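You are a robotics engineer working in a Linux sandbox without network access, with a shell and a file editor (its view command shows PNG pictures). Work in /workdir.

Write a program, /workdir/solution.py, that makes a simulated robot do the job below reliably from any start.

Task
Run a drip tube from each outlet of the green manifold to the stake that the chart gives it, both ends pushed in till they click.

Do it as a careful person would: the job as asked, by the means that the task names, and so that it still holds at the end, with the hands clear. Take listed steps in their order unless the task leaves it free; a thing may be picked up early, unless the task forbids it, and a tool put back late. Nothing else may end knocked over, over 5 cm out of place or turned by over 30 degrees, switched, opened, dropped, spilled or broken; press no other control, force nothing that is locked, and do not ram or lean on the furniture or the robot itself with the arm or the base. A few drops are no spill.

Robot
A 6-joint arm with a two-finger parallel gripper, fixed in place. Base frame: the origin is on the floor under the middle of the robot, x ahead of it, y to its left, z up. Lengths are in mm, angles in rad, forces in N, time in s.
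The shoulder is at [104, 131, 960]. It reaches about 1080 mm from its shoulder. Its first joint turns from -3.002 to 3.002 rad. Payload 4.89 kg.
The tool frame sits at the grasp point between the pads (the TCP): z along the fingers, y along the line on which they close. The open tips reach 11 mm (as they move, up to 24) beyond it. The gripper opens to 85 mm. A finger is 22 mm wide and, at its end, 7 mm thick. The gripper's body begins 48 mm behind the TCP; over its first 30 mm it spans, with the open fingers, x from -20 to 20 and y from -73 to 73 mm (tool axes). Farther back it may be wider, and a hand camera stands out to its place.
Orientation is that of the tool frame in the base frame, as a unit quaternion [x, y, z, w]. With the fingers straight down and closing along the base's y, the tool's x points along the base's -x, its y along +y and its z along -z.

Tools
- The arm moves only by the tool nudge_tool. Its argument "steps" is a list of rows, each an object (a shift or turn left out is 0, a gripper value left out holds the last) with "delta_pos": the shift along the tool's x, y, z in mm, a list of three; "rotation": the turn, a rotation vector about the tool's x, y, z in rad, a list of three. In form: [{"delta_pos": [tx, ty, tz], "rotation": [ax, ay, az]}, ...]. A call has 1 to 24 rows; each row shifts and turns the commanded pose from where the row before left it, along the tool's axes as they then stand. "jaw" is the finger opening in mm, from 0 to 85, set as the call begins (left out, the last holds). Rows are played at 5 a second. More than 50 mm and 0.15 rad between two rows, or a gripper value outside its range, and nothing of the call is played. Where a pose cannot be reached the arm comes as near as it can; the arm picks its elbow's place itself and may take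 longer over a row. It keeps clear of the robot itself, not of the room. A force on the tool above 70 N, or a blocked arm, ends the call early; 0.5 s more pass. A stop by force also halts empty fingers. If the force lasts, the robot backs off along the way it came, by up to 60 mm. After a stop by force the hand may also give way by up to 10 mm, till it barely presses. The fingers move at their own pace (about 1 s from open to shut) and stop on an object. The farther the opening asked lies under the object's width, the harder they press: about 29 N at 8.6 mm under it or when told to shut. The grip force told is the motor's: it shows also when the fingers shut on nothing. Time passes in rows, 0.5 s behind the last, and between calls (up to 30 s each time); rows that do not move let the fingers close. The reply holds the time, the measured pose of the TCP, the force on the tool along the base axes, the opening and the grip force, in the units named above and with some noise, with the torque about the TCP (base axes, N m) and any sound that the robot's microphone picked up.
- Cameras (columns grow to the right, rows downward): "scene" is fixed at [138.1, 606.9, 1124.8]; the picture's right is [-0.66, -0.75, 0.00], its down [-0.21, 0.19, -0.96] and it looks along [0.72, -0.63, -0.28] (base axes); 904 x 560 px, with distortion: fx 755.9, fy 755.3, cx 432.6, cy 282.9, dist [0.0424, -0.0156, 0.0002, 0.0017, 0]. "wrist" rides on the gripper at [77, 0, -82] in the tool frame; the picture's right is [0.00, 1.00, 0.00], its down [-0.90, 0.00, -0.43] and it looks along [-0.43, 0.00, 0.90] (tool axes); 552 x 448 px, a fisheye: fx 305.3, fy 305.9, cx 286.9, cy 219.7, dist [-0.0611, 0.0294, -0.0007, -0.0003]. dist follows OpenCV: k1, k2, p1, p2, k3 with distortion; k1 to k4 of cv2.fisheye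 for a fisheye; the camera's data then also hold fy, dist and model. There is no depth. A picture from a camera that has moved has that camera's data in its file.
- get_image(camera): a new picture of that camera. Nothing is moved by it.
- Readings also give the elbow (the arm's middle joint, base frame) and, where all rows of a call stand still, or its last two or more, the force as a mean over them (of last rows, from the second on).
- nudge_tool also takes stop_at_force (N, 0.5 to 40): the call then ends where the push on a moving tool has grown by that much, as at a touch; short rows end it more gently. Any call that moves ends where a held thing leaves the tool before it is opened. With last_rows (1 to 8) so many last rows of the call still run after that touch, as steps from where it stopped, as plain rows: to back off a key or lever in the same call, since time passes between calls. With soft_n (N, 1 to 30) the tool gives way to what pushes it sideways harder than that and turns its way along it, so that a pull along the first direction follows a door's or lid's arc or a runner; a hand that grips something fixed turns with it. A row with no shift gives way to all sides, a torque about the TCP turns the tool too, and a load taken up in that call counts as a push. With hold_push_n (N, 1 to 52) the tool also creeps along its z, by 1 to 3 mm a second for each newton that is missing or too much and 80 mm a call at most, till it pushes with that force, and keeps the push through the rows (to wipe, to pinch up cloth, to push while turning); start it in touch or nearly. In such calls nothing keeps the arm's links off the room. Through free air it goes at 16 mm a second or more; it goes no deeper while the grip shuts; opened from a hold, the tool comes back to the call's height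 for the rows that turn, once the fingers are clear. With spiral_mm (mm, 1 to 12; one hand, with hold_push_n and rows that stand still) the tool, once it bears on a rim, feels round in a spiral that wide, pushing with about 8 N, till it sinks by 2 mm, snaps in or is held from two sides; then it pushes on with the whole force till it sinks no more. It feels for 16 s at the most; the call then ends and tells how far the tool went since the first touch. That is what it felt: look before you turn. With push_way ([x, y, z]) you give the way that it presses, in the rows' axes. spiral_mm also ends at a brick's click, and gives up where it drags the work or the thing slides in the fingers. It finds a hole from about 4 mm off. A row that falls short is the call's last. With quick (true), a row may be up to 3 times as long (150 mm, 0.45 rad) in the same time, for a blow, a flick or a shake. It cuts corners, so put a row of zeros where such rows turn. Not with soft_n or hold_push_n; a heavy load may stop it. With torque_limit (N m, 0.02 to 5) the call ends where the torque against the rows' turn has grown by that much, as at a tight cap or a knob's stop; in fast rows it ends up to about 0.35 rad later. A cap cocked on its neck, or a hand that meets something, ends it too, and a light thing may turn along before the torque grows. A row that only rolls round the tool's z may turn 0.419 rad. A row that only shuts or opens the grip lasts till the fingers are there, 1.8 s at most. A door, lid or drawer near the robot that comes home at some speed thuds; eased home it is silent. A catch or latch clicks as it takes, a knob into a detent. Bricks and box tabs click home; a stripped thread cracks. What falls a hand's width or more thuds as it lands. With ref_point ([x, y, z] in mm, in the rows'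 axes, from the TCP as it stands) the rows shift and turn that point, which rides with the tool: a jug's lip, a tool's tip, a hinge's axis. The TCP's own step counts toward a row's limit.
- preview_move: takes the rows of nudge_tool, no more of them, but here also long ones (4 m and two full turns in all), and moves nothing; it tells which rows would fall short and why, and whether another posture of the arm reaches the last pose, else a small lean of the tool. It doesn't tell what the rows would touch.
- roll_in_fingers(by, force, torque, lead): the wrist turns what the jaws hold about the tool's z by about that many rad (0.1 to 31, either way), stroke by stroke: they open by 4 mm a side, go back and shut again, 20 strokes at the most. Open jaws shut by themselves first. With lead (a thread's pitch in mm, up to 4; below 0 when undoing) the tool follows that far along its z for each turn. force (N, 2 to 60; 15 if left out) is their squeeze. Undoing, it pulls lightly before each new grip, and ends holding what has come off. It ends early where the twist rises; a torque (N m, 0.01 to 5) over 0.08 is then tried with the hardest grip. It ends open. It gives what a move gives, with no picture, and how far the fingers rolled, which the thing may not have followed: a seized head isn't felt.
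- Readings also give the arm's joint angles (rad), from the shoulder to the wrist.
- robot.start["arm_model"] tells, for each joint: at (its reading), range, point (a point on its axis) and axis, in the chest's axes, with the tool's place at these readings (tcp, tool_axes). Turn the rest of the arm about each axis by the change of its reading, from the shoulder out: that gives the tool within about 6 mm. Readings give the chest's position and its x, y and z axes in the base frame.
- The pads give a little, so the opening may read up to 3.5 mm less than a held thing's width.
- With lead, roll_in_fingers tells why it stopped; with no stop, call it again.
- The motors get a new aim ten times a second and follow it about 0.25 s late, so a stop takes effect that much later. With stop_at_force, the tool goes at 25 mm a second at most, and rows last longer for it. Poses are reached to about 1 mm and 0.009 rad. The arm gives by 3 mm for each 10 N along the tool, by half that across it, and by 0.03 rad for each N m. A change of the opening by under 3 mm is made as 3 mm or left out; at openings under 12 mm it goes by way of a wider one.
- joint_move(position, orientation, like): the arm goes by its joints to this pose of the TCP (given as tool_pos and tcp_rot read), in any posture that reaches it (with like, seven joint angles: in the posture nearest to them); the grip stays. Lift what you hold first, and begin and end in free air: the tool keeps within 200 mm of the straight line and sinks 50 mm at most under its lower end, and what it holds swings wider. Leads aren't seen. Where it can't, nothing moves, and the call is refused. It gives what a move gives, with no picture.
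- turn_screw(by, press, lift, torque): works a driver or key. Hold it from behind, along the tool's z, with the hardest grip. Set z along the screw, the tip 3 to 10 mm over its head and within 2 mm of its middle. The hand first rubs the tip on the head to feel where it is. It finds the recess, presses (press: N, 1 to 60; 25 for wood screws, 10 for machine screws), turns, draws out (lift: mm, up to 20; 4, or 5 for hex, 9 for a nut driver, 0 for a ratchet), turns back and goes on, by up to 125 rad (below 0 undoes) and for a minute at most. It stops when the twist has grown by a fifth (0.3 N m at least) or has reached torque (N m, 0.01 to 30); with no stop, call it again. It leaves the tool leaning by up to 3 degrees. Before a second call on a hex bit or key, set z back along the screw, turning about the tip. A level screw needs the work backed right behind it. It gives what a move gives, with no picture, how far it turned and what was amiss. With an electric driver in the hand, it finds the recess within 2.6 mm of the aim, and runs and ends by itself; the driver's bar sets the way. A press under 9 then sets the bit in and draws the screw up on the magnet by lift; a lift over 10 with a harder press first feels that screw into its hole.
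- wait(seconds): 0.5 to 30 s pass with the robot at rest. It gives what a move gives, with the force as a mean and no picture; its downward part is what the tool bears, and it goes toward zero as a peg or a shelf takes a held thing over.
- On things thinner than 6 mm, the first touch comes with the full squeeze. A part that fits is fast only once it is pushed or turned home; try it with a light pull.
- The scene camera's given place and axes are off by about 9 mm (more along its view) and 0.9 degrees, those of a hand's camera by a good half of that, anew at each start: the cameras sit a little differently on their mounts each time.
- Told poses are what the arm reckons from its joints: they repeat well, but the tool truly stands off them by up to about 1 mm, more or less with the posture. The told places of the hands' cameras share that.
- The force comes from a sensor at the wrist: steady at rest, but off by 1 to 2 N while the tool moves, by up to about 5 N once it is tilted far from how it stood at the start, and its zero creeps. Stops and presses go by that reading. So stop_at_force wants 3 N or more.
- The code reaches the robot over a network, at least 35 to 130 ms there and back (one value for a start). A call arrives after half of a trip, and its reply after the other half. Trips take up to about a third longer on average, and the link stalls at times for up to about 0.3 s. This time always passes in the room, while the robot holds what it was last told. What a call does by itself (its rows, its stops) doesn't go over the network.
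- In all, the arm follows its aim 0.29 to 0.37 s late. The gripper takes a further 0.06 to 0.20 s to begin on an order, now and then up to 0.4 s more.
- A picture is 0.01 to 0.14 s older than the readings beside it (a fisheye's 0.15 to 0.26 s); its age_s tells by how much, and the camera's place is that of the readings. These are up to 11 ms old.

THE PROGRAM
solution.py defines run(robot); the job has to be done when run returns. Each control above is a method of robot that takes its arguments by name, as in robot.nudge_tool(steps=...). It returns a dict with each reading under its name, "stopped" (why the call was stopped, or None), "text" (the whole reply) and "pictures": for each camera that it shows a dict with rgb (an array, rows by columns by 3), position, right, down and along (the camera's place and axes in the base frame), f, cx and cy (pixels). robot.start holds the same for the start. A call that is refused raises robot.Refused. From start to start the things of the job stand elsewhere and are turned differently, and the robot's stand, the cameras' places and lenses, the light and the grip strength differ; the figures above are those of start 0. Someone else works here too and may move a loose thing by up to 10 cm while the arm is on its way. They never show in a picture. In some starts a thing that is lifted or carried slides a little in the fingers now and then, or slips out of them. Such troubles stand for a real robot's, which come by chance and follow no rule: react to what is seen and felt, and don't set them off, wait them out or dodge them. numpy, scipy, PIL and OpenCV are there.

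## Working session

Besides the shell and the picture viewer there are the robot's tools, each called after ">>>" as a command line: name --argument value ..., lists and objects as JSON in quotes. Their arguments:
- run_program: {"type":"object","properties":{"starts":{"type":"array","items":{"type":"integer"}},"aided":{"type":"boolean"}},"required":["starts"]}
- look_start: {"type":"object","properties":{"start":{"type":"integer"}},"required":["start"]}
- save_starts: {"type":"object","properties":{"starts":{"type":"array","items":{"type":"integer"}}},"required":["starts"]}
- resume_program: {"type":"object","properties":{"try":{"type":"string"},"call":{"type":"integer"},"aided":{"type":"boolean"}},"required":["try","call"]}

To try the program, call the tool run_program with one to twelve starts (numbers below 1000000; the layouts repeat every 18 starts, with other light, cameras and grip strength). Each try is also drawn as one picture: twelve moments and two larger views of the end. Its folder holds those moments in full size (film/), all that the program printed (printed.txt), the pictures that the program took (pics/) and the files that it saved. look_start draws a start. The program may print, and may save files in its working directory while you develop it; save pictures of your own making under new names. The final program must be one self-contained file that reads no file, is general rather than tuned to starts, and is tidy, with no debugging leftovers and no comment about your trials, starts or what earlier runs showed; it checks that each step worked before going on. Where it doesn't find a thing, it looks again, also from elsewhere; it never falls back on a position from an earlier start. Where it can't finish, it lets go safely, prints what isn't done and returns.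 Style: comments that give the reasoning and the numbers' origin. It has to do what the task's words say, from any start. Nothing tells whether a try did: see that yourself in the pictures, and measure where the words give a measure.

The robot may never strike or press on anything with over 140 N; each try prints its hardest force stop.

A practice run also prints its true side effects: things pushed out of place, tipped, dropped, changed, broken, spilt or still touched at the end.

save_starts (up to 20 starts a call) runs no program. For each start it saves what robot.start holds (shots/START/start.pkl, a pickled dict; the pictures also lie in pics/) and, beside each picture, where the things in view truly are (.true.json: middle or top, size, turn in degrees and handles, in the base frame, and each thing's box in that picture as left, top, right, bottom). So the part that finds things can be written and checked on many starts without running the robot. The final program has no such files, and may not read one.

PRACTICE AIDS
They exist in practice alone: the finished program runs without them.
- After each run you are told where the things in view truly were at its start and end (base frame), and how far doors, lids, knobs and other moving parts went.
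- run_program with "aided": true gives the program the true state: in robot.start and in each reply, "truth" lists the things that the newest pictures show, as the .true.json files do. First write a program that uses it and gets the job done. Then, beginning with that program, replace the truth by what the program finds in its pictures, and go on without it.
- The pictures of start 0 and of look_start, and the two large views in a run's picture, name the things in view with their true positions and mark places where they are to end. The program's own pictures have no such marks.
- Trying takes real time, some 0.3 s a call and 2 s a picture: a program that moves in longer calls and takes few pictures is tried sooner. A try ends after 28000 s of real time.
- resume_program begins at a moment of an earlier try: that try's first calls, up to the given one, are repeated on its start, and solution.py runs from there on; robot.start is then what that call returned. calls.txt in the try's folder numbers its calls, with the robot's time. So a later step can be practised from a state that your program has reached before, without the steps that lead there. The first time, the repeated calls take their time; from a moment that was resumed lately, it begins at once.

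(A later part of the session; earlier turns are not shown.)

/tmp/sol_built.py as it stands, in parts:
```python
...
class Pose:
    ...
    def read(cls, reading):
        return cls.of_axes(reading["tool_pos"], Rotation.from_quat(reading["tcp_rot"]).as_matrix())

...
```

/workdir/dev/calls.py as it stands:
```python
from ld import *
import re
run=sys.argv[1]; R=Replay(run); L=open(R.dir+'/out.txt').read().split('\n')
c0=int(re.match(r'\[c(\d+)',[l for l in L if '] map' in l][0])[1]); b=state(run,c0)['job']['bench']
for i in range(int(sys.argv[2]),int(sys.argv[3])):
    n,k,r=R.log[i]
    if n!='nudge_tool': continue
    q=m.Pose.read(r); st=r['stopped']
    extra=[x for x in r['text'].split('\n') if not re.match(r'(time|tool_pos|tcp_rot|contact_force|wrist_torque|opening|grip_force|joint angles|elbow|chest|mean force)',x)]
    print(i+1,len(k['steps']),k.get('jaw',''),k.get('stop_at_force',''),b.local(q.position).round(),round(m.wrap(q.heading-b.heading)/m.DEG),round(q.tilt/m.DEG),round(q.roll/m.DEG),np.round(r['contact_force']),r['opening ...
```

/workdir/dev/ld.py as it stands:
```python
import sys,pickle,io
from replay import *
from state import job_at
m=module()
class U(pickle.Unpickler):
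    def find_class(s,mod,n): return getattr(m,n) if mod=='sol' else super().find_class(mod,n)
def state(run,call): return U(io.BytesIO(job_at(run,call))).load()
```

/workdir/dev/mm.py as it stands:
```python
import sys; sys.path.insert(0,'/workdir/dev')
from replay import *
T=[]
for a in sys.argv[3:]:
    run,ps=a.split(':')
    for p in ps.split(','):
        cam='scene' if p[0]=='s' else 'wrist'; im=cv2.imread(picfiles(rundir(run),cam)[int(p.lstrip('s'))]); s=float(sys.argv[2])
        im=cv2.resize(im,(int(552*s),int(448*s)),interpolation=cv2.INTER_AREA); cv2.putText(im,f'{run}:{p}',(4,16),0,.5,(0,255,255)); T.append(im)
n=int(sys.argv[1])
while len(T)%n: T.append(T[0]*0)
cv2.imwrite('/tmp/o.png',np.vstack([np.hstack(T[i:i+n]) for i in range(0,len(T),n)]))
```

```bash
cd /workdir/dev; cat src/10_head.py src/20_arm.py src/60_eyes.py
```

```text
"""Run a drip tube from each outlet of the manifold to the stake that the chart gives it.

The hand camera first measures the outlets and the stakes' sockets and reads the chart. Then,
line by line, a tube is lifted out of the heap by one connector, laid out toward its planter
and pushed into the outlet. Its other end is found by tracing the tube, and goes into the stake.

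A tube has a tight end and an easy one. The manifold is fixed, while the planters slide under
a firm push, so the tight end goes to the manifold and the easy end is twisted gently into the
stake. If that is not enough, the fingers squeeze connector and stake together. An end counts
as done only once its click has been heard.

Lengths are in mm, angles in rad and forces in N. Positions are in the base frame.
"""
import copy
import itertools

import cv2
import numpy as np
from scipy import ndimage
from scipy.optimize import least_squares, linear_sum_assignment
from scipy.spatial.transform import Rotation

DEG = np.pi / 180
UP = np.array([0.0, 0.0, 1.0])

# Nominal sizes of the parts, measured in pictures. They differ by some percent, so they
# only guide searches and set clearances; whatever has to fit is measured on the spot.
LINES = 6
OUTLET_PITCH, OUTLET_HEIGHT = 36.0, 40.0
STAKE_HALF = 13.0
TUBE_LENGTH = 428.0
# A connector along its axis, from the middle of its body: collar, body and barb.
COLLAR_END, BODY_HALF, BARB_TIP = -19.0, 11.0, 23.0
COLLAR_RADIUS, BODY_RADIUS, BARB_RADIUS, TUBE_RADIUS = 3.7, 6.5, 2.3, 2.5
BARB = BARB_TIP - BODY_HALF
# This deep in a hole, the barb is past the first of its two ridges and stays by itself.
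FIRST_RIDGE = 5.8
# From the rear face of a connector that is in so far to the back of the stake's head.
SPAN = BODY_HALF + BARB_TIP - FIRST_RIDGE + 2 * STAKE_HALF

# The hand, measured in pictures: where the nearly shut fingers end along the tool's z, half
# their width, and the opening with which a connector is taken. Opened to SPAN they are shorter.
FINGER_END, FINGER_HALF, JAW_OPEN, SPAN_FINGER_END = 23.4, 11.0, 22.0, 19.3
# Its outline at that opening: height over the fingertips, front x, rear x, half span along y.
HAND = np.array([(0, -11, 11, 19), (7, -11, 11, 24), (36, -11, 11, 25), (46, -14, 14, 43), (85, -19, 19, 64),
                 (101, -19, 19, 64), (103, -56, 100, 64), (150, -56, 100, 50)], float)
# The hand camera's place in the tool frame and its lean toward the fingers, from the robot's data.
CAMERA, CAMERA_LEAN = np.array([77.0, 0.0, -82.0]), np.arcsin(0.43)
# Rolled sideways by more than this, one pad barely reaches a lying connector's middle.
EASY_ROLL = 11 * DEG
# The arm gives by up to this many mm for each N of a push, by the robot's data.
GIVE = 0.3
# With the TCP this high over the bench, the fingertips clear the stakes (115) and their plants.
TRAVEL_HEIGHT = 165.0
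# A tube that hangs from the fingers ends this far under the TCP.
HANGING = TUBE_LENGTH + 57


class Trouble(Exception):
    """A step did not work out."""


def ahead(heading):
    """Level unit vector along a heading."""
    return np.array([np.cos(heading), np.sin(heading), 0.0])


def left(heading):
    """Level unit vector to the left of a heading."""
    return ahead(heading + np.pi / 2)


def frame(heading):
    """Rows: ahead, left and up."""
    return np.array([ahead(heading), left(heading), UP])


def grid(*ranges):
    """All combinations of the values, as an array of points."""
    return np.stack(np.meshgrid(*ranges, indexing="ij"), -1).squeeze().astype(float)


def heading_of(vector):
    return np.arctan2(vector[1], vector[0])


def wrap(angle):
    return (angle + np.pi) % (2 * np.pi) - np.pi


def norm(vectors):
    return np.linalg.norm(vectors, axis=-1)


# ---------------------------------------------------------------------------- the arm

class Pose:
    """A pose of the tool. The hand faces along `heading`, its camera behind it; `tilt` swings
    the fingertips forward from straight down, and `roll` swings them to the left."""

    def __init__(self, position, heading, tilt=0.0, roll=0.0):
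        self.position = np.array(position, float)
        self.heading, self.tilt, self.roll = heading, tilt, roll
        turn = Rotation.from_euler("ZXY", [heading, roll, -tilt])
        self.axes = turn.as_matrix() * [-1, 1, -1]

    @classmethod
    def of_axes(cls, position, axes):
        heading, roll, back = Rotation.from_matrix(axes * [-1, 1, -1]).as_euler("ZXY")
        return cls(position, heading, -back, roll)

    @classmethod
    def read(cls, reading):
        return cls.of_axes(reading["tool_pos"], Rotation.from_quat(reading["tcp_rot"]).as_matrix())

    def turned(self, pivot, rotation_vector):
        turn = Rotation.from_rotvec(rotation_vector).as_matrix()
        return Pose.of_axes(pivot + turn @ (self.position - pivot), turn @ self.axes)

    def at(self, position):
        return Pose(position, self.heading, self.tilt, self.roll)

    def shifted(self, shift):
        return self.at(self.position + shift)

    def at_height(self, z):
        return self.at([*self.position[:2], z])

    def carrying(self, tool_point):
        """The pose that brings this point of the tool, not the TCP, to the position."""
        return self.shifted(-self.axes @ tool_point)

    def point(self, tool_points):
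        return self.position + np.asarray(tool_points) @ self.axes.T


class Arm:
    """Turns poses into rows of nudge_tool. Rows count from the commanded pose, which no
    reading tells, so it is kept here as `aim`."""

    STILL = {"delta_pos": [0, 0, 0]}

    def __init__(self, robot):
        self.robot = robot
        self.reading = robot.start
        self.aim = Pose.read(robot.start)
        self.heard = ""
        # The links' lengths come from the robot's own model, so reach is known without a call.
        model = robot.start["arm_model"]
        point, axis = np.array(model["point"]), np.array(model["axis"])
        self.shoulder = point[0] + robot.start["chest position"]
        self.hand_length = (model["tcp"] - point[5]) @ axis[6]
        self.wrist_length = abs((point[6] - point[5]) @ axis[5])
        self.side_offset = (point[5] - point[0]) @ axis[1]
        self.length = norm(np.cross(point[[3, 4]] - point[[1, 3]], axis[1])).sum()
        self.turn_limit = model["range"][6][1]

    @property
    def pose(self):
        return Pose.read(self.reading)

    @property
    def opening(self):
        return self.reading["opening"]

    @property
    def force(self):
        return np.array(self.reading.get("mean force", self.reading["contact_force"]))

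    def _plane(self, pose):
        """The wrist's middle as seen from the shoulder, and the heading of the arm's plane."""
        wrist = pose.position - self.hand_length * pose.axes[:, 2] - self.shoulder
        return wrist, heading_of(wrist) - np.arcsin(min(1, self.side_offset / norm(wrist[:2])))

    def spare_reach(self, pose):
        """By how much upper arm and forearm are short of being stretched straight."""
        wrist, plane = self._plane(pose)
        link = np.cross(pose.axes[:, 2], left(plane))
        return self.length - norm(wrist - self.wrist_length * link / norm(link))

    def can_approach(self, pose):
        """Whether the hand can come to a pose from 80 mm back along its fingers."""
        return self.spare_reach(pose) > 8 and self.spare_reach(pose.carrying([0, 0, 80])) > 4

    def within_reach(self, pose, spare=10):
        """The pose, drawn back toward the shoulder if the arm is too short for it."""
        while self.spare_reach(pose) < spare:
            pose = pose.shifted(-ahead(heading_of(pose.position - self.shoulder)))
        return pose

    def heading_toward(self, pose, side):
        """The pose's heading as near as the last joint allows. Pointing back at the robot, the hand
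        keeps to the given side, since the way round by the other would coil a plugged tube."""
        plane = self._plane(pose)[1]
        turn = wrap(pose.heading - plane - side * 45 * DEG) + side * 45 * DEG
        return plane + np.clip(turn, 0.2 - self.turn_limit, self.turn_limit - 0.2)

    def _angles(self, pose):
        """Heading, tilt and roll, the heading counted so that the last joint stays in range."""
        plane = self._plane(pose)[1]
        limit = self.turn_limit - 0.05
        return np.array([plane + np.clip(wrap(pose.heading - plane), -limit, limit), pose.tilt, pose.roll])

    def move(self, *way, step=48.0, turn_step=0.145, rest=0, **options):
        """Go straight from pose to pose and stand for `rest` rows. False if stopped or out of reach.
        The default steps are just under a row's limits (50 mm, 0.15 rad); a call takes 24 rows."""
        poses = [self.aim]
        for goal in way:
            start, a, b = poses[-1].position, self._angles(poses[-1]), self._angles(goal)
            turn = np.abs(b - a).sum()
            count = int(max(1, np.ceil(norm(goal.position - start) / step), np.ceil(turn / turn_step)))
            for t in np.arange(1, count + 1) / count:
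                poses.append(Pose(start + t * (goal.position - start), *(a + t * (b - a))))
        rows = [{"delta_pos": ((q.position - p.position) @ p.axes).tolist(),
                 "rotation": Rotation.from_matrix(p.axes.T @ q.axes).as_rotvec().round(7).tolist()}
                for p, q in zip(poses, poses[1:])] + [self.STILL] * rest
        for first in range(0, len(rows), 24):
            self.reading = self.robot.nudge_tool(steps=rows[first:first + 24], **options)
            self.heard += self.reading.get("heard", "")
            self.aim = poses[min(first + 24, len(poses) - 1)]
            stopped = self.reading["stopped"]
            astray = "out of reach" in self.reading["text"] or not np.allclose(self.pose.axes, self.aim.axes, atol=0.1)
            if stopped or astray:
                # The next rows count from where the tool has stopped.
                turned = astray or "measured one" in stopped or not np.allclose(poses[0].axes, self.aim.axes, atol=1e-4)
                self.aim = self.pose if turned else self.aim.at(self.pose.position)
                return False
        # Each pose is reached with a scatter under 1 mm, which is averaged; more is a real offset.
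        error = self.pose.position - self.aim.position
        if way and norm(self.force) < 4:
            self.aim = self.aim.shifted(error * (1.0 if norm(error) > 2.5 else 0.25))
        return True

    def glide(self, goal, rows, arch=0.0):
        """Go over an arch with a smooth start and stop, so that a hanging tube does not swing."""
        start, a, b = self.aim.position, self._angles(self.aim), self._angles(goal)
        return self.move(*(Pose(start + t * (goal.position - start) + 4 * t * (1 - t) * arch * UP, *(a + t * (b - a)))
                           for t in (1 - np.cos(np.linspace(0, np.pi, rows + 1)[1:])) / 2))

    def grip(self, jaw):
        """Set the opening and wait for the fingers, which take 5 rows from open to shut."""
        self.move(rest=2 + int(abs(self.opening - jaw) / 17), jaw=jaw)


# ---------------------------------------------------------------------------- looking round

class Surveyor:
    """Takes the hand camera to where it can measure things, and keeps `bench` up to date."""

    def __init__(self, robot, arm):
        self.robot, self.arm = robot, arm
        self.mount = np.zeros(6)
        self.bench = self.clear = None

    def look(self, *way, **options):
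        """Go along the way, let the arm settle (pictures are up to 0.26 s old) and take a picture."""
        if way:
            self.arm.move(*way, rest=6, **options)
        reply = self.robot.get_image(camera="wrist")
        self.arm.heard += reply.get("heard", "")
        return View(reply["pictures"]["wrist"], self.mount)

    def viewpoint(self, target, distance, heading, tilt, roll=0.0, below=0.0):
        """The pose from which the hand camera has the target `below` rad under its axis, where
        the fingers don't hide it."""
        sight = np.array([-np.sin(CAMERA_LEAN - below), 0, np.cos(CAMERA_LEAN - below)])
        return self.arm.within_reach(Pose(target, heading, tilt, roll).carrying(CAMERA + distance * sight))

    def rise(self):
        if self.bench and self.arm.aim.position[2] < self.bench.top + TRAVEL_HEIGHT - 5:
            self.arm.move(self.arm.within_reach(self.arm.aim.at_height(self.bench.top + TRAVEL_HEIGHT)), step=30)

    def survey(self):
        """Measure all ports. Returns the lines as (outlet, stake) pairs."""
        pictures = self.measure_outlets(self.find_manifold())
        bench = self.bench
        for side, attempt in zip((1, -1, -1, 1, 1, -1), (0, 0, 1, 1, 2, 2)):
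            if len(bench.stakes) < LINES:
                found, views = self.scan_planter(side, attempt)
                bench.stakes += [new for new in found if all(norm(new.position - s.position) > 20 for s in bench.stakes)]
                pictures += [view.picture for view in views]
        if len(bench.stakes) < LINES:
            raise Trouble("not all stakes were found")
        bench.stakes = self.stakes_by_chart()
        self.mount = adjust(pictures, bench.ports, self.mount)
        for number, (outlet, stake) in enumerate(zip(bench.outlets, bench.stakes), 1):
            outlet.name, stake.name = f"outlet {number}", f"the stake of line {number}"
            # The sockets face squarely out of their planter's row.
            row = sorted((s.position for s in bench.planter(bench.side(stake))), key=lambda p: bench.local(p)[1])
            stake.heading = heading_of(row[-1] - row[0]) - np.pi / 2
        return list(zip(bench.outlets, bench.stakes))

    def find_manifold(self):
        """The outlets, to a cm or two. The hand pans at its starting height until it sees them."""
        height, shoulder = self.arm.aim.position[2], self.arm.shoulder
        # The scene camera is aimed at the work from about a metre, so the pan begins there.
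        scene = self.robot.start["pictures"]["scene"]
        likely = scene["position"] + 1000 * np.array(scene["along"]) - shoulder
        for radius, pan in itertools.product((520, 620, 420), (0, 15, -15, 35, -35, 60, -60)):
            heading = heading_of(likely) + pan * DEG
            view = self.look(Pose(shoulder + radius * ahead(heading), heading, 22 * DEG).at_height(height))
            row = find_outlet_row(view)
            if row is not None:
                return row
        raise Trouble("the manifold was not found")

    def measure_outlets(self, row):
        """Measure the outlets and, by turning the hand about all axes, the camera's mount."""
        pictures, sightings = [], []
        for distance, turn, tilt, roll in ((300, 0, 25, 0), (240, 40, 15, 0), (230, 0, 20, -25), (210, 0, 38, 0),
                                           (230, 0, 20, 25), (240, -40, 15, 0), (200, 0, 12, 0)):
            heading = heading_of(row[0] - row[-1]) - np.pi / 2
            view = self.look(self.viewpoint(row.mean(0), distance, heading + turn * DEG, tilt * DEG, roll * DEG))
            pictures.append(view.picture)
            seen = find_outlet_row(view)
            if seen is not None:
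                sightings.append([(view, pixel) for pixel in view.project(seen)])
                row = np.array([triangulate(s) for s in zip(*sightings)]) if len(sightings) > 1 else seen
        if len(sightings) < 2:
            raise Trouble("the outlets could not be measured")
        outlets = [Port(place, heading) for place in row]
        for _ in range(2):
            self.mount = adjust(pictures, outlets, self.mount)
        heading = heading_of(outlets[0].position - outlets[-1].position) - np.pi / 2
        self.bench = Bench([Port(outlet.position, heading) for outlet in outlets])
        return pictures

    def scan_planter(self, side, attempt):
        """The free sockets on one side, and the views. Further attempts look from elsewhere."""
        bench = self.bench
        target = bench.place([(0, side * 265, 100), (-50, side * 330, 130), (20, side * 190, 140)][attempt])
        self.rise()
        views = [self.look(self.viewpoint(target, distance, bench.heading + turn * DEG, tilt * DEG), jaw=85)
                 for distance, turn, tilt in ((250, 0, 30), (200, 25, 25), (200, -25, 25), (210, 0, 10))]
        return [stake for stake in find_stakes(views, bench.middle, bench.heading) if bench.side(stake) == side], views

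    def stakes_by_chart(self):
        """The stakes in the order of the chart's swatches. Neighbouring paints' tints are 0.35 apart."""
        bench = self.bench
        for aside, distance in itertools.product((30, 110, -60), (380, 430)):
            target = bench.place([130, aside, 130])
            view = self.look(self.viewpoint(target, distance, bench.heading, 42 * DEG, below=6 * DEG))
            swatches = read_chart(view, bench.middle, bench.heading)
            if swatches is not None:
                gaps = norm(swatches[:, None] - [stake.tint for stake in bench.stakes])
                rows, chosen = linear_sum_assignment(gaps ** 2)
                print("chart", gaps[rows, chosen], [round(bench.local(bench.stakes[k].position)[1]) for k in chosen])  # DEV
                if gaps[rows, chosen].max() < 0.35:
                    return [bench.stakes[k] for k in chosen]
        raise Trouble("the chart could not be read")

    def follow_planter(self, side):
        """Find where a planter stands now, looking from elsewhere if need be. Returns a square view of it."""
        bench, planter = self.bench, self.bench.planter(side)
        self.rise()
        for distance, aside in ((250, 0), (300, 0), (330, 80), (330, -80), (250, 0)):
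            middle = np.mean([stake.position for stake in planter], 0)
            view = self.look_down(middle + aside * left(bench.heading), distance, bench.heading, 25 * DEG)
            places = find_heads(view, planter)
            if places:
                move_planter(planter, places)
                if norm(np.mean(list(places.values()), 0) - middle) < 25:
                    return view
        raise Trouble("a planter was not found again")

    def look_down(self, target, distance, heading, tilt):
        return self.look_at_bench(self.viewpoint(target, distance, heading, tilt, below=15 * DEG), JAW_OPEN)

    def look_at_bench(self, pose, jaw):
        """A view with its layers. Most of the strip in front of the planters is bare wood."""
        view = self.look(pose, jaw=jaw)
        if self.clear is None:
            self.clear = beside_hand(view, self.arm.pose)
        wood = self.bench.place(grid(range(-290, -40, 10), range(-550, 550, 10), 0))
        return BenchView(view.picture, self.mount, wood, self.clear)

    def sweep(self, depth):
        """Five views along the bench, from three slants by turns so that every tube shows parallax."""
        bench = self.bench
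        stations = [(340, 6), (170, -10), (0, 18), (-170, -10), (-340, 6)]
        if bench.local(self.arm.aim.position)[1] < 0:
            stations.reverse()
        self.rise()
        views = [self.look_down(bench.place([depth, aside, 0]), 350, bench.heading, tilt * DEG) for aside, tilt in stations]
        if bench.edge is None:
            bench.find_edge(views)
        return views

    def inspect(self, connector):
        """Measure a connector from close by, in two views from either side of it."""
        top, heading = self.bench.top, connector.heading + np.pi * self.bench.points_back(connector.heading)
        distance = 255 + max(0, top - connector.position[2])
        views = [self.look_down(connector.position + side * left(heading), distance, heading, 0) for side in (60, -60)]
        fit = fit_connector(views, connector, False)
        print("inspect", self.bench.local(fit.position), round(fit.pitch / DEG, 1), round(fit.match, 2), fit.position - connector.position)  # DEV
        if fit.match < 0.5 or norm(fit.position - connector.position) > 20:
            raise Trouble("the connector is no longer where it was seen")
        # Two views give the height to about 2 mm; for one that lies flat, the bench gives it better.
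        if fit.position[2] < top + BODY_RADIUS + 2.2 and abs(fit.pitch) < 5 * DEG:
            fit = fit_connector(views, fit.laid_on(top), True)
        return fit


def move_planter(planter, places):
    """Shift a planter's stakes so that some come to their new places; with two, turn it as well."""
    old, new = (np.array(points)[:, :2] @ [1, 1j] for points in ([s.position for s in places], list(places.values())))
    turn = np.angle(np.vdot(old - old.mean(), new - new.mean())) if len(places) > 1 else 0.0
    print("planter", np.round(new - old, 1), round(turn / DEG, 1))  # DEV
    for stake in planter:
        moved = new.mean() + (stake.position[:2] @ [1, 1j] - old.mean()) * np.exp(1j * turn)
        stake.position = np.array([moved.real, moved.imag, stake.position[2]])
        stake.heading += turn
```

```bash
cd /workdir/dev; cat src/40_connector.py src/50_bench.py
```

```text
# ---------------------------------------------------------------------------- connectors

class BenchView(View):
    """A picture of the bench with two layers: `grey`, about 1 on connectors, and `dark`,
    about 1 on tubes. Both are 0 on the wood, whose colour is taken at the given points."""

    def __init__(self, picture, mount, bench_points, clear):
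        super().__init__(picture, mount)
        colours = self.sample(bench_points).reshape(-1, 3)
        wood = np.median(colours[colours[:, 0] > 1.1 * colours[:, 2] + 10], 0)
        red, _, blue = np.moveaxis(self.rgb.astype(np.float32), -1, 0)
        # Blue in excess of the wood's share stays 0 in shadows; grey has some 0.4 of the wood's red.
        self.grey = (blue - red * wood[2] / wood[0]) / (0.4 * wood[0])
        # A tube has up to 0.3 of the wood's brightness, a shadow mostly over 0.6.
        self.dark = np.clip((0.6 - self.rgb.max(2) / wood[0]) / 0.3, 0, 1).astype(np.float32)
        self.clear = clear

    def sees(self, points):
        """Whether points are in the picture, beside the hand, and near enough to show a tube."""
        return (self.sample(points, self.clear) > 0.99) & (norm(points - self.position) < 540)

    def shows_open(self, port):
        """Whether a port's hole shows, with no grey connector before it."""
        grey = self.sample(Connector.seated(port).point(np.arange(-14, -7)), self.grey).mean()
        print("open?", port.name, round(grey, 2))  # DEV
        return grey < 0.4 and find_hole(self, port.position, port.heading, 8) is not None


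def beside_hand(view, pose):
    """A layer for all pictures of the hand camera: 0 where the hand hides the room, else 1."""
    rays = view.rays(grid(*map(np.arange, view.rgb.shape[:2]))[..., ::-1]) @ pose.axes
    eye = (view.position - pose.position) @ pose.axes
    hit = eye + rays * (FINGER_HALF - eye[0]) / np.minimum(rays[..., :1], -1e-3)
    span = np.interp(FINGER_END + 3 - hit[..., 2], HAND[:, 0], 1.1 * HAND[:, 3], left=-1)
    # The lens's picture fades to black beyond this angle.
    in_circle = rays @ (view.axes[:, 2] @ pose.axes) > np.cos(54 * DEG)
    return ((np.abs(hit[..., 1]) > span) & in_circle).astype(np.float32)


class Connector:
    """The middle of a connector's body, and the heading and rise of its barb."""

    radius, behind = BODY_RADIUS, 0.0

    def __init__(self, position, heading, pitch=0.0, match=0.0):
        self.position, self.heading, self.pitch, self.match = np.array(position, float), heading, pitch, match
        self.axis = np.cos(pitch) * ahead(heading) + np.sin(pitch) * UP

    @classmethod
    def seated(cls, port):
        return cls(port.point(-BODY_HALF), port.heading)

    def laid_on(self, top):
        return Connector([*self.position[:2], top + BODY_RADIUS], self.heading, 0.0, self.match)

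    def point(self, along):
        return self.position + np.multiply.outer(along, self.axis)

    def distance(self, points):
        """Roughly how far points are from its surface."""
        along = np.clip((points - self.position) @ self.axis, COLLAR_END, BARB_TIP)
        return norm(points - self.point(along)) - np.where(np.abs(along) < BODY_HALF, BODY_RADIUS, COLLAR_RADIUS)

    def outline(self, eye, rays):
        """How far inside the connector's silhouette each ray passes (below 0: outside)."""
        side = np.cross(rays, self.axis)
        sine, cosine = norm(side), rays @ self.axis
        offset = self.position - eye
        aside = np.abs(side @ offset) / sine
        along = (cosine * (rays @ offset) - offset @ self.axis) / sine ** 2
        parts = []
        for back, front, radius in ((COLLAR_END, 0, COLLAR_RADIUS), (-BODY_HALF, BODY_HALF, BODY_RADIUS),
                                    (0, BARB_TIP, BARB_RADIUS)):
            bulge = np.abs(cosine) * np.sqrt(np.maximum(radius ** 2 - aside ** 2, 0))
            parts.append(np.minimum(radius - aside, np.minimum(along - back, front - along) * sine + bulge))
        return np.max(parts, 0)


class Stretch(Connector):
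    """A bit of tube that the hand may take instead of the connector, which is `behind` mm
    ahead of it; below 0, the stretch is faced the other way."""

    radius = TUBE_RADIUS

    def __init__(self, front, rear, behind):
        super().__init__((front + rear) / 2, heading_of(front - rear), np.arcsin((front - rear)[2] / norm(front - rear)))
        self.behind = behind


def fit_connector(views, guess, lying, up_to=np.inf):
    """Fit the silhouette to the views' grey layers. `lying` holds height and pitch at the
    guess; what lies beyond `up_to` along its axis is left out. The result's `match` is the
    mean correlation."""
    patches = []
    for view in views:
        middle = view.project(guess.position)
        size = 34 * view.focal[0] / norm(guess.position - view.position)
        columns, rows = (np.arange(max(0, int(m - size)), min(limit, int(m + size)))
                         for m, limit in zip(middle, view.grey.shape[::-1]))
        if not view.sees(guess.position[None])[0]:
            continue
        pixels = np.stack(np.meshgrid(columns, rows), -1)
        rays, along = view.rays(pixels), (view.on_plane(pixels, guess.position) - guess.position) @ guess.axis
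        near = (guess.outline(view.position, rays) > -6) & (along < up_to)
        patches.append((view.position, rays[near], view.grey[np.ix_(rows, columns)][near], 34 / size))
    if not patches:
        return Connector(guess.position, guess.heading, guess.pitch)

    def placed(x):
        # Turns count as mm at the connector's ends, 20 mm from its middle.
        x = np.r_[x, 0, 0]
        return Connector(guess.position + x[[0, 1, 3]], guess.heading + x[2] / 20, guess.pitch + x[4] / 20)

    def errors(x, blur):
        misses = []
        for eye, rays, grey, pixel in patches:
            model = np.tanh(placed(x).outline(eye, rays) / max(blur, 1.2 * pixel))
            model, grey = model - model.mean(), grey - grey.mean()
            misses.append(model / (norm(model) + 1e-6) - grey / (norm(grey) + 1e-6))
        return misses

    x = np.zeros(3 if lying else 5)
    # A blurred silhouette pulls in from farther off; the sharp one then gives the place.
    for blur in (3.0, 0.0):
        x = least_squares(lambda x: np.concatenate(errors(x, blur)), x, method="lm", ftol=1e-4, max_nfev=120).x
    connector = placed(x)
    connector.match = np.mean([1 - miss @ miss / 2 for miss in errors(x, 0.0)])
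    return connector


def spot_connectors(views, points, possible):
    """Connectors that the first view shows over a grid of points (1 mm apart, at the height of
    a lying one's axis). The other views tell at which of the `possible` heights they are."""
    view = views[0]
    # In bluish light, black tubes show in the grey layer too.
    grey = view.sample(points, view.grey * (1 - view.dark))
    # The difference of two blurs singles out patches of a body's width, 13 mm.
    blob = (cv2.GaussianBlur(grey, (0, 0), 3.5) - cv2.GaussianBlur(grey, (0, 0), 12)) * view.sees(points)
    found = []
    for peak in np.argwhere((blob > 0.2) & (blob == cv2.dilate(blob, disc(5)))):
        centre = points[tuple(peak)]
        others = sorted((v for v in views[1:] if v.sees(centre[None])[0]), key=lambda v: norm(v.position - centre))[:2]
        if not others:
            continue
        heights = np.arange(-170, 110, 2.0)
        ray = centre + np.outer(heights, view.position - centre) / (view.position - centre)[2]
        agreement = np.min([ndimage.uniform_filter1d(v.sample(ray, v.grey), 7) for v in others], 0)
        centre = ray[np.argmax(np.minimum(agreement, 0.7) * possible(ray) - np.abs(heights) / 600)]
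        spokes = centre + np.array([np.outer(np.arange(-18, 19), ahead(h * DEG)) for h in range(0, 180, 10)])
        heading = 10 * DEG * np.minimum(view.sample(spokes, view.grey), 0.6).sum(1).argmax()
        fits = [fit_connector([view], Connector(centre, h), True) for h in (heading, heading + np.pi)]
        # The barb is thinner than the collar, and the tube leaves from the collar.
        tube = COLLAR_END - np.arange(2, 10)
        best = max(fits, key=lambda c: c.match + 0.08 * view.sample(c.point(tube), view.dark).mean())
        if best.match > 0.55:
            found.append(fit_connector([view] + others, best, False))
    return found


# ---------------------------------------------------------------------------- the bench

class Bench:
    """The bench and what stands on it. Its own coordinates run toward the manifold, to the
    left and up, from the point under the middle of the outlets."""

    def __init__(self, outlets):
        self.outlets, self.stakes = outlets, []
        self.middle = np.mean([outlet.position for outlet in outlets], 0)
        self.heading = outlets[0].heading
        self.top = self.middle[2] - OUTLET_HEIGHT
        self.edge = None

    @property
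    def ports(self):
        return self.outlets + self.stakes

    def place(self, local):
        return [*self.middle[:2], self.top] + np.asarray(local, float) @ frame(self.heading)

    def local(self, points):
        return (points - self.place([0, 0, 0])) @ frame(self.heading).T

    def side(self, port):
        return 1 if self.local(port.position)[1] > 0 else -1

    def points_back(self, heading):
        """Whether the hand would have to turn nearly right round to face that way."""
        return abs(wrap(heading - self.heading)) > 125 * DEG

    def supports(self, position):
        return self.local(position)[0] > self.edge

    def planter(self, side):
        return [stake for stake in self.stakes if self.side(stake) == side]

    def find_edge(self, views):
        """The front edge: the line along the manifold across which the colour changes throughout."""
        depths = np.arange(-450, -180)
        changes = 0
        for view in views:
            points = self.place(grid(depths, self.local(view.position)[1] + np.arange(-150, 150, 5), 0))
            colours, seen = view.sample(points), view.sees(points)
            changes += np.percentile(norm(colours[4:] - colours[:-4]) * seen[4:] * seen[:-4], 30, axis=1)
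        self.edge = depths[2 + changes.argmax()]

    def room(self, points):
        """Distance of points from the manifold, planters, stakes, plants and seated connectors.
        Each is a box, given from a port as (inward, left, up) and measured in pictures."""
        manifold = Port(self.middle, self.heading)
        boxes = [(manifold, (0, -115, -60), (60, 115, 14)), (manifold, (9, -115, -60), (200, 115, 47)),
                 (manifold, (0, -132, -60), (40, 132, -34))]
        for stake in self.stakes:
            boxes += [(stake, (-1, -43, -120), (90, 43, -21)), (stake, (0, -14, -30), (26, 14, 14)),
                      (stake, (20, -36, -30), (80, 36, 14))]
        boxes += [(port, (-32, -7, -7), (0, 7, 7)) for port in self.ports if port.plugged]
        distances = []
        for port, low, high in boxes:
            local = frame(port.heading) @ (np.reshape(points, (-1, 3)) - port.position).T
            distances.append(np.maximum(np.c_[list(low)] - local, local - np.c_[list(high)]).max(0))
        return np.min(distances, 0).reshape(np.shape(points)[:-1])

    def hand_room(self, pose, jaw=JAW_OPEN):
        """The hand's least distance from those things. Only its fingertips may touch the bench."""
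        heights = np.arange(0, HAND[-1, 0], 5)
        front, rear, span = (np.interp(heights, HAND[:, 0], column) for column in HAND.T[1:])
        span += np.interp(heights, HAND[3:5, 0], ((jaw - JAW_OPEN) / 2, 0))
        across, along = grid(np.linspace(0, 1, 7), np.linspace(-1, 1, 11)).reshape(-1, 2).T[..., None]
        hand = np.stack(np.broadcast_arrays(front + across * (rear - front), along * span, FINGER_END - heights), -1)
        upper = self.local(pose.point(hand[:, heights > 30]))
        return min(self.room(pose.point(hand)).min(), np.maximum(self.edge - upper[..., 0], upper[..., 2]).min())

    def covers(self, line, position):
        """Whether a place is within 40 mm of a finished line's loop: about half an ellipse
        between its ports, as long as the tube less its sag."""
        a, b = (self.local(Connector.seated(port).point(COLLAR_END))[:2] for port in line)
        half = abs(a[1] - b[1]) / 2
        reach = np.sqrt(max(2 * ((TUBE_LENGTH - 28) / np.pi) ** 2 - half ** 2, 60 ** 2))
        depth, aside = self.local(position)[:2] - (a + b) / 2
        return (max(0, -depth) / (reach + 40)) ** 3 + (abs(aside) / (half + 40)) ** 3 < 1


def first_in_cells(states, cell):
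    """The index of the first state in each cell of this size, in rising order."""
    keys = np.round(states / cell) @ 1000.0 ** np.arange(len(cell))
    return np.sort(np.unique(keys, return_index=True)[1])


class Snapshot:
    """The loose connectors and the tubes, as some views of the bench show them."""

    def __init__(self, bench, views):
        self.bench, self.views = bench, views
        seated = np.reshape([port.point(-BODY_HALF - 3) for port in bench.ports if port.plugged], (-1, 3))
        found = []
        for view in views:
            middle = int(bench.local(view.position)[1])
            points = bench.place(grid(range(-520, 70), range(middle - 280, middle + 280), BODY_RADIUS))
            others = [other for other in views if other is not view]
            for connector in spot_connectors([view] + others, points, self.possible):
                # What lines up with a seated connector is that one.
                sight = connector.position - view.position
                if all(norm(np.cross(seated - view.position, sight)) > 14 * norm(sight)):
                    found.append(connector)
        self.loose = []
        for connector in sorted(found, key=lambda c: -c.match):
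            # Markings and the floor match up to 0.72, but not at the height of the bench, where
            # connectors that touch each other match as badly.
            (depth, _, height), room = bench.local(connector.position), bench.room(connector.position)
            lying = 2 < height < 20 and room > 5 and depth > bench.edge - 20
            if (connector.match > (0.55 if lying else 0.75) and height < 130 and room > -3
                    and self.has_tube(connector) and all(norm(connector.position - c.position) > 9 for c in self.loose)):
                self.loose.append(connector.laid_on(bench.top) if 2 < height < 10.5 else connector)

    def possible(self, points):
        """Whether a connector can be there: on the bench, propped up, or hanging over the edge."""
        depth, _, height = self.bench.local(points).T
        hanging = (depth < self.bench.edge) & (depth > self.bench.edge - 120)
        return ((height > BODY_RADIUS - 1) | hanging) & (height < 130) & (self.bench.room(points) > 2)

    def darkness(self, points):
        """The views' dark layers at an array of points, masked where a view doesn't see them."""
        return np.ma.masked_array([view.sample(points, view.dark) for view in self.views],
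                                  [~view.sees(points) for view in self.views])

    def has_tube(self, connector, play=3):
        """Whether something dark lies across the line behind the collar; unseen counts as dark."""
        across = np.outer(range(-play, play + 1), left(connector.heading))
        behind = connector.point(COLLAR_END - play - np.arange(1, 9))[:, None] + across
        return self.darkness(behind).max(2).mean(0).filled(1).mean() > 0.4

    def shows(self, stakes):
        """Whether the stakes' tops show their colours where they should be."""
        tops = np.array([stake.point(STAKE_HALF, 0, STAKE_HALF) for stake in stakes])
        gaps = [norm(tint(colour) - stake.tint) for view in self.views
                for stake, colour, seen in zip(stakes, view.sample(tops), view.sees(tops)) if seen]
        print("shows", np.round(gaps, 2)) if np.mean(np.less(gaps, 0.35)) < 0.9 else 0  # DEV
        return sum(gap < 0.35 for gap in gaps) >= 0.6 * len(gaps)

    def taken(self, points, besides=None):
        """Whether a tube (dark in every view) or a connector is at each point."""
        taken = self.darkness(points).min(0).filled(0) > 0.5
        for other in self.loose:
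            if besides is None or norm(other.position - besides.position) > 6:
                taken |= other.distance(points) < 0
        return taken

    def crowding(self, connector, pose, above=1):
        """The area, in mm2, of other things in the fingers' way to a connector or between them, from
        `above` mm over the fingertips on. A tube right across makes about 120."""
        points = pose.point(grid(range(-13, 14, 2), range(-21, 22, 2), FINGER_END - np.arange(above, 110, 3)))
        across = np.array([left(connector.heading), np.cross(connector.axis, left(connector.heading))])
        own = (np.abs((points - connector.position) @ across.T) < (connector.radius + 2, 12)).all(-1)
        return 4 * (self.taken(points, connector) & ~own).any(-1).sum()

    def flanked(self, connector):
        """Whether another tube runs so close that the fingers might pinch it under the body and lift
        it too. That shows along the barb, which unlike the body casts next to no shadow."""
        beside = grid(np.arange(BODY_HALF + 4, BARB_TIP + 1), range(-12, 13), TUBE_RADIUS - BODY_RADIUS)
        return self.darkness(connector.position + beside @ frame(connector.heading)).mean(0).filled(0).max(1).min() > 0.5

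    def follow(self, connector, up_to):
        """Grow a beam of paths from a connector's collar, which pay for each step off the dark and
        for each bend. After each step, yields their length, points, last directions and costs."""
        stride = 8.0
        bends = grid((-40, -22, -10, 0, 10, 22, 40), (-11, 0, 11)).reshape(-1, 2) * DEG
        paths, costs = connector.point(COLLAR_END)[None, None], np.zeros(1)
        angles = np.array([[connector.heading + np.pi, -connector.pitch]])
        for length in np.arange(stride, up_to, stride):
            angles = angles[:, None] + bends
            heading, pitch = np.moveaxis(angles, -1, 0)
            ways = np.stack([np.cos(pitch) * np.cos(heading), np.cos(pitch) * np.sin(heading), np.sin(pitch)], -1)
            points = paths[:, -1:] + stride * ways
            local = self.bench.local(points)
            landed = (local[..., 2] < TUBE_RADIUS) & (local[..., 0] > self.bench.edge)
            points[landed, 2], angles[landed, 1] = self.bench.top + TUBE_RADIUS, 0
            costs = costs[:, None] + 1 - self.darkness(points).mean(0).filled(0.6) + 1.2 * norm(bends) ** 2
            order = np.argsort(costs, None)
            points, angles, ways, costs = (a.reshape(-1, *a.shape[2:])[order] for a in (points, angles, ways, costs))
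            # The best path of each cell goes on. The coarse cells keep a lone tube in the beam
            # where a broad bundle of others would fill it.
            states = np.c_[points, angles]
            kept = np.union1d(first_in_cells(states, [3, 3, 5, 0.25, 0.3])[:450],
                              first_in_cells(states, [7, 7, 25, 0.5, 3])[:350])
            paths = np.concatenate([paths[order[kept] // len(bends)], points[kept, None]], 1)
            angles, costs = angles[kept], costs[kept]
            yield length, paths, ways[kept], costs

    def course(self, connector):
        """Stretches along a connector's half of the tube, each faced so that it suits the hand."""
        *_, (length, paths, _, _) = self.follow(connector, TUBE_LENGTH / 2)
        distances = np.linspace(0, length, len(paths[0])) - COLLAR_END
        return [Stretch(far, near, -behind) if self.bench.points_back(heading_of(near - far)) else Stretch(near, far, behind)
                for near, far, behind in zip(paths[0], paths[0, 4:], distances[2:])]

    def trace(self, connector, candidates):
        """How badly each candidate fits as the far end of a connector's tube. Where tubes run
        side by side the beam splits, and the tube's length decides."""
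        misfits = np.full(len(candidates), np.inf)
        for length, paths, ways, costs in self.follow(connector, 1.1 * TUBE_LENGTH):
            if length > 0.88 * TUBE_LENGTH:
                # A miss of about a stride, or of 4 % of the length, costs as much as a step off the dark.
                arrivals = [np.min(costs + (norm(paths[:, -1] - c.point(COLLAR_END)) / 7) ** 2
                                   + 2 * norm(ways - c.axis) ** 2) for c in candidates]
                misfits = np.minimum(misfits, np.add(arrivals, ((length - TUBE_LENGTH) / 18) ** 2))
        return misfits

    def pair(self, connectors, doubts=0):
        """Each connector's far end, or None. True pairs have misfits under 10, and staying single
        counts as 20. `doubts` are added to the misfits of the first connector."""
        misfits = np.array([self.trace(connector, connectors) for connector in connectors])
        misfits = np.minimum(misfits, misfits.T)
        np.fill_diagonal(misfits, 20)
        misfits[0] += doubts
        misfits[:, 0] += doubts
        return {connectors[i]: connectors[j] if i != j else None for i, j in zip(*linear_sum_assignment(misfits))}
```

```bash
cd /workdir/dev; cat t_sqall.py; python3 t_sqall.py | tail -45; ls ../runs 2>/dev/null | tail -3; ls ..
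```

```text
import glob,re,numpy as np,pickle
rows=[]
for d in sorted(glob.glob('/workdir/runs/0*_start*')):
    n=int(d.split('/')[-1][:3])
    if n<33: continue
    try: L=open(d+'/out.txt').read().split('\n')
    except: continue
    log=None
    for i,l in enumerate(L):
        if '] squeeze the' in l and 'felt' in L[i+1] and 'squeezed' in L[i+2]:
            log=log or pickle.load(open(d+'/log.pkl','rb'))[1]
            f=lambda s:[float(x) for x in re.findall(r'-?\d+\.?\d*',s)]
            a=f(l.split('[',2)[2]); b=f(L[i+1].split('felt')[1]); k=i+2
            while 'squeezed' in L[k+1]: k+=1
            c=int(re.match(r'\[c(\d+)',L[i+2])[1]); r0=log[c-2][2]; r1=log[c-1][2]
            name=re.search(r'line \d',l)[0]; pl=[x for x in L[:i] if 'pushed the stake of '+name in x]
            rows.append((n,d.split('start')[1],c,name[-1],a[0],a[1],a[3],a[5],round(b[0],1),abs(b[2]),r0['opening'],r0['grip_force'],r1['opening'],r1['grip_force'],k-i-2,'snap' in L[k],'snap' in r0.get('heard',''),bool(r1['stopped']),f(pl[-1].split(name)[1])[:2] if pl else None))
print(len(rows),sum(r[15] for r in rows))
for r in rows:
    if r[0]>=41 or not r[15] or r[17]: print(*r)
41 24 925 6 -29.76 1.54 -1.0 -8.0 6.0 3.27 52.9 10.7 48.4 43.5 0 True False False [15.2, -1.25]
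41 24 945 4 -30.31 0.2 -0.7 8.0 6.7 1.68 55.2 19.7 48.4 43.3 0 True False False [10.3, -0.25]
41 49 1123 6 -28.55 2.93 -4.1 -8.0 6.0 3.56 50.4 3.5 48.4 76.7 0 True False False [13.3, -0.25]
41 49 1141 2 -26.3 -0.23 0.4 8.0 5.3 2.77 51.5 5.2 48.4 75.1 0 True False False [12.3, 0.25]
41 53 1077 6 -30.35 1.14 0.4 -8.0 5.3 2.5 54.4 12.1 53.7 27.6 2 True False False [8.9, 0.0]
41 53 1101 1 -26.37 -0.84 -1.6 8.0 5.3 2.02 50.7 1.9 48.3 31.2 0 True False False [10.4, -0.5]
41 53 1121 2 -29.76 -2.3 1.2 8.0 6.7 1.48 54.1 9.3 53.7 28.2 1 True False False [9.2, 0.0]
42 36 863 2 -28.79 -1.48 0.3 15.0 6.0 2.59 55.1 25.1 49.6 65.5 0 True False False [12.4, 5.5]
42 39 830 5 -26.13 1.27 0.1 -8.0 4.6 2.49 50.8 2.3 48.1 62.8 0 True False False [10.3, -0.25]
42 41 883 2 -28.07 -1.12 -0.1 22.0 6.0 3.35 51.6 5.8 49.7 64.4 0 True True False [12.5, -0.25]
42 43 1000 4 -29.58 -1.16 -0.3 8.0 6.7 1.07 55.2 13.4 54.7 25.9 1 True False False [11.4, 1.0]
42 43 1023 2 -27.99 -1.62 2.3 14.0 6.7 2.9 54.7 12.4 51.5 27.5 1 True False False [11.7, -1.5]
42 48 1001 3 -24.18 1.65 -0.6 -8.0 4.6 2.38 50.8 3.8 48.0 66.6 0 True False False [11.4, 1.0]
43 52 880 2 -26.88 0.02 0.1 8.0 5.3 3.27 52.9 7.4 48.5 33.5 0 True False False [10.5, -0.5]
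43 60 883 6 -30.43 -0.83 2.8 -8.0 6.7 1.56 55.2 28.1 48.4 50.3 0 True False False [11.3, 0.25]
44 82 1372 2 -25.3 -0.43 -0.1 8.0 5.3 2.29 50.4 2.3 48.0 52.3 0 True False False [13.2, 0.0]
44 83 892 6 -29.79 1.18 -0.2 -8.0 5.3 2.14 52.6 13.9 48.2 77.6 0 True False False [14.8, 0.0]
44 85 1112 5 -26.24 2.42 -2.5 -8.0 5.3 3.02 51.2 2.5 48.4 34.4 0 True False False [11.1, 0.5]
45 111 862 5 -26.45 0.63 1.5 -8.0 4.6 2.04 50.7 3.3 48.4 70.8 0 True False False [10.6, -0.5]
45 113 876 5 -25.26 3.27 -1.3 -8.0 4.6 3.07 50.4 3.9 48.0 83.7 0 True False False [10.6, -0.5]
45 113 893 4 -25.81 -0.06 -1.1 9.0 4.6 2.14 50.9 4.9 48.4 81.8 0 True False False [11.0, -0.75]
45 117 973 3 -29.5 -0.08 3.5 -8.0 6.7 1.21 55.3 28.0 54.4 62.7 1 True False False [10.5, 0.0]
45 117 994 4 -26.09 0.21 -0.8 8.0 5.3 2.09 50.3 2.6 47.9 61.9 0 True False False [14.6, 2.0]
45 118 943 6 -30.82 1.67 -2.5 -8.0 6.0 2.46 53.3 12.8 48.4 48.6 0 True False False [14.3, 0.75]
45 120 899 6 -31.51 2.23 -1.2 -8.0 5.3 2.1 51.1 8.3 48.0 78.9 0 True False False [14.9, 5.0]
45 120 916 1 -25.31 1.28 -2.8 8.0 4.6 2.59 51.1 3.2 48.4 77.2 0 True False False [9.9, -1.0]
45 120 936 2 -28.1 -0.21 -0.1 8.0 6.7 1.97 52.4 17.8 48.0 77.8 0 True False False [11.7, 0.25]
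45 122 916 1 -26.57 -0.05 -2.0 8.0 5.3 2.86 51.3 2.7 48.8 19.9 0 True False False [11.3, 0.0]
45 125 911 5 -26.68 1.67 -0.1 -8.0 5.3 3.64 51.2 3.0 48.4 45.2 0 True False False [10.0, 0.75]
48 1008 850 6 -33.06 2.44 -1.4 -8.0 6.7 1.09 55.6 15.0 48.1 29.2 0 True False False [10.3, 0.75]
48 1008 869 1 -29.26 0.31 -1.6 9.0 6.0 2.26 54.9 11.8 53.6 26.4 1 True False False [11.0, 0.25]
48 1008 890 2 -25.9 -0.17 -0.4 17.0 6.0 2.7 52.5 4.7 49.7 30.8 0 True False False [10.6, 2.25]
48 131 893 4 -28.8 0.77 -2.3 10.0 6.7 1.58 54.3 34.5 48.5 90.8 0 True False False [8.9, -1.25]
48 131 912 2 -30.14 -0.46 -0.6 23.0 6.0 2.06 50.7 2.6 39.1 4.4 0 False False False [9.1, 0.0]
48 131 1024 2 -28.88 -1.09 -0.5 24.0 5.3 3.07 52.1 16.6 48.8 93.7 0 True False False [12.8, -0.75]
48 132 1055 6 -30.32 1.71 -0.2 -8.0 6.7 2.61 53.6 23.9 48.4 74.5 0 True False False [14.0, 0.25]
48 132 1074 2 -29.7 -0.76 -0.1 8.0 6.0 2.4 53.6 21.7 48.0 72.7 0 True False False [9.9, 0.0]
48 133 858 4 -29.25 -1.38 0.4 8.0 6.7 1.43 55.2 20.6 38.9 0.0 0 False False False [12.4, 0.25]
48 143 901 3 -26.61 2.07 -1.0 -8.0 5.3 2.38 51.3 5.3 48.3 58.9 0 True False False [11.7, 0.25]
48 143 919 1 -25.96 1.84 -3.1 8.0 5.3 3.53 50.4 1.8 48.9 56.6 0 True False False [9.5, -2.25]
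48 143 939 2 -25.49 -0.35 0.1 8.0 6.7 1.45 50.7 1.1 48.3 54.6 0 True False False [12.8, -1.25]
48 149 887 4 -25.46 -0.79 0.0 10.0 5.3 3.23 50.7 2.4 48.3 52.7 0 True False False [12.3, -0.75]
48 149 905 1 -30.62 0.21 -2.0 15.0 5.3 2.25 55.2 25.2 39.3 5.7 0 False False False [10.6, -0.25]
48 149 937 1 -31.62 1.77 -5.2 14.0 6.7 2.21 56.1 26.1 49.5 53.2 0 True False False [10.6, -0.25]
48 149 954 2 -27.65 -0.31 0.9 24.0 4.6 2.57 51.6 4.2 49.5 53.8 0 True False False [11.4, -0.25]
048_start136
048_start143
048_start149
dev
pics
runs
shots
solution.py
start0
```

```bash
cd /workdir/dev; python3 - <<'E'
import glob,re,numpy as np
for d in sorted(glob.glob('/workdir/runs/0*_start*')):
    try: L=open(d+'/out.txt').read().split('\n')
    except: continue
    for i,l in enumerate(L):
        if '] planter [' in l:
            z=re.findall(r'(-?\d+\.\d*)\s*([+-]\s*\d+\.\d*)j',l)
            m=max(abs(complex(float(a),float(b.replace(' ','')))) for a,b in z) if z else 0
            if m>22: print(d.split('/')[-1],l[:140])
E
diff <(sed -n '/def astride/,/def let_go/p' src_045/70_job.py) <(sed -n '/def astride/,/def let_go/p' src/70_job.py); ls; grep -n "squeeze\|felt\|Setback" ../runs/048_start133/out.txt | head -12; python3 calls.py 048_start133 852 862 0 | cut -c1-260
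```

```text
017_start0 [c246 p60 487s] planter [18.7-0.3j 12.3-0.6j 25.1-0.2j] 5.1
017_start0 [c334 p76 644s] planter [26.5+0.3j 16.4-1.j  36.4+1.4j] 8.1
017_start11 [c204 p57 497s] planter [-17. -4.8j -12. -4.7j -21.7-4.7j] -3.9
017_start2 [c391 p104 932s] planter [-76.8+41.5j] 0.0
020_start11 [c36 p2 332s] planter [-16.9-6.2j -12.1-5.7j -21.7-6.2j] -3.8
033_start0 [c624 p176 1279s] planter [-27.5-16.1j] 0.0
048_start133 [c874 p171 2186s] planter [49.3+88.j  60.5+86.6j 38. +89.5j] -9.0
_exp.py
alog.py
ba0.py
ba1.py
benches.py
brief.py
build.py
calls.py
crop.py
data.py
e42.py
e43.py
e44.py
ed.py
exp_anchor.py
exp_back.py
exp_down.py
exp_fric.py
exp_hold.py
exp_lay.py
exp_plug.py
exp_probe.py
exp_rock.py
exp_slide.py
exp_sq.py
exp_sq2.py
exp_sq3.py
exp_survey.py
exp_twist.py
fin.py
geo.py
ld.py
lib0.py
mk_bset.py
mm.py
mont.py
moved.py
om.py
plog.py
rec.py
replay.py
slog.py
snap.py
src
src_017
src_033
src_034
src_035
src_038
src_039
src_041
src_042
src_043
src_044
src_045
src_046
src_047
src_old
state.py
t_1008.py
t_b107.py
t_beam.py
t_chart.py
t_choice.py
t_choose.py
t_collar.py
t_collar2.py
t_count.py
t_crowd.py
t_crowd2.py
t_draw.py
t_draws.py
t_edf.py
t_edge.py
t_entry.py
t_entry2.py
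t_fake.py
t_first.py
t_head.py
t_heads.py
t_hem.py
t_land.py
t_lean.py
t_map.py
t_order.py
t_pair.py
t_pairpic.py
t_prof.py
t_ridge.py
t_ridge2.py
t_ridge3.py
t_shift.py
t_sq.py
t_sqall.py
t_sqlog.py
t_stow.py
t_stow2.py
t_stow3.py
t_stow4.py
t_stow5.py
t_stow6.py
t_tilt.py
27:[c183 p46 444s] Setback on the line from outlet 5: the connector has to be moved into the open first.
143:[c847 p163 2133s] squeeze the stake of line 4 [-29.25  -1.38   0.  ] 0.4 0.97 lean 8
144:[c855 p163 2148s]   felt 6.700000000000001 [-0.31  1.43 -0.48]
145:[c858 p164 2156s]   squeezed 38.9 0.0  [-0.46  0.74 -0.92]
146:[c860 p165 2159s] Setback on the line from outlet 4: the connector did not click.
158:[c881 p174 2194s] squeeze the stake of line 4 [-24.88  -0.88   0.  ] 0.6 0.97 lean 4
159:[c882 p174 2196s] Setback on the line from outlet 4: the hand met something on its way down.
169:[c899 p182 2225s] squeeze the stake of line 4 [-25.94  -0.65   0.  ] 1.3 0.96 lean 4
170:[c900 p182 2226s] Setback on the line from outlet 4: the hand met something on its way down.
180:[c917 p190 2256s] squeeze the stake of line 4 [-25.53  -1.23   0.  ] 0.8 0.96 lean 4
181:[c918 p190 2258s] Setback on the line from outlet 4: the hand met something on its way down.
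191:[c935 p198 2287s] squeeze the stake of line 4 [-25.37  -1.15   0.  ] 0.2 0.97 lean 4Traceback (most recent call last):
  File "/workdir/dev/calls.py", line 3, in <module>
    run=sys.argv[1]; R=Replay(run); L=open(R.dir+'/out.txt').read().split('\n')
                       ~~~~~~^^^^^
  File "/workdir/dev/replay.py", line 18, in __init__
    s.replay=True; s.dir=rundir(run); s.start,s.log=pickle.load(open(s.dir+'/log.pkl','rb')); s.i=0; s.until=until
                         ~~~~~~^^^^^
  File "/workdir/dev/replay.py", line 9, in rundir
    return glob.glob(f'/workdir/runs/{int(a[0]):03d}_'+(f'start{a[1]}' if len(a)>1 else '*'))[0]
           ~~~~~~~~~~~~~~~~~~~~~~~~~~~~~~~~~~~~~~~~~~~~~~~~~~~~~~~~~~~~~~~~~~~~~~~~~~~~~~~~~~^^^
IndexError: list index out of range
```

```bash
cd /workdir/dev; python3 calls.py 48_133 852 862 0 | cut -c1-300; python3 mm.py 4 0.8 48_133:162,163,164,165 >/dev/null; cat moved.py | head -30
```

```text
853 4   [ -3. 186. 121.] -94 0 8 [-0. -1. -1.] 61.5 [0.2 1.  0.  0.8 2.  1.6 1.8] 
854 4   [ -3. 186. 121.] -94 0 8 [-0. -0. -0.] 61.5 [0.2 1.  0.  0.8 2.  1.6 1.8] 
855 4   [ -3. 187. 121.] -94 0 8 [-0. -1. -0.] 61.5 [0.2 1.  0.  0.8 2.  1.6 1.8] 
857 2 50.2  [ -4. 188. 122.] -94 0 8 [ 1. -1.  2.] 55.2 [0.2 1.  0.  0.8 2.  1.6 1.8] 
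858 8 38.2  [ -3. 188. 121.] -94 0 8 [-1.  0. -1.] 38.9 [0.2 1.  0.  0.8 2.  1.6 1.8] 
860 9 57.2  [ -4. 181. 121.] -94 0 8 [-0.  1. -1.] 57.5 [0.2 1.  0.  0.8 2.  1.6 1.8] 
861 3   [ -8. 181. 150.] -94 0 8 [-0.  0. -1.] 57.5 [0.2 1.  0.  0.8 1.9 1.6 1.8] 
862 1   [ -8. 181. 165.] -94 0 8 [ 0.  1. -1.] 57.5 [0.2 1.  0.  0.8 1.9 1.6 1.8] 
import sys,re,numpy as np
from replay import rundir
for r in sys.argv[1:]:
    prev=None; k=''; out=[]
    for l in open(rundir(r)+'/out.txt'):
        t=l.split('] ',1)[-1]
        if t[:2] in('A ','B '): k=t[0]
        if t.startswith('Setback') or t.startswith('Trying'): k=k.lower()
        if t.startswith('map'):
            M=np.array([e[:2] for e in eval(t[t.index('['):]) if e[2]<40 and e[4]>.79 or e[2]==6]).reshape(-1,2)
            if prev is not None and len(prev) and len(M):
                d=np.linalg.norm(M[:,None]-prev,axis=-1).min(1); out.append(k+str(sorted(int(x) for x in d if x>12)).replace(' ',''))
            prev=M
    print(r,' '.join(out[:14]))
```

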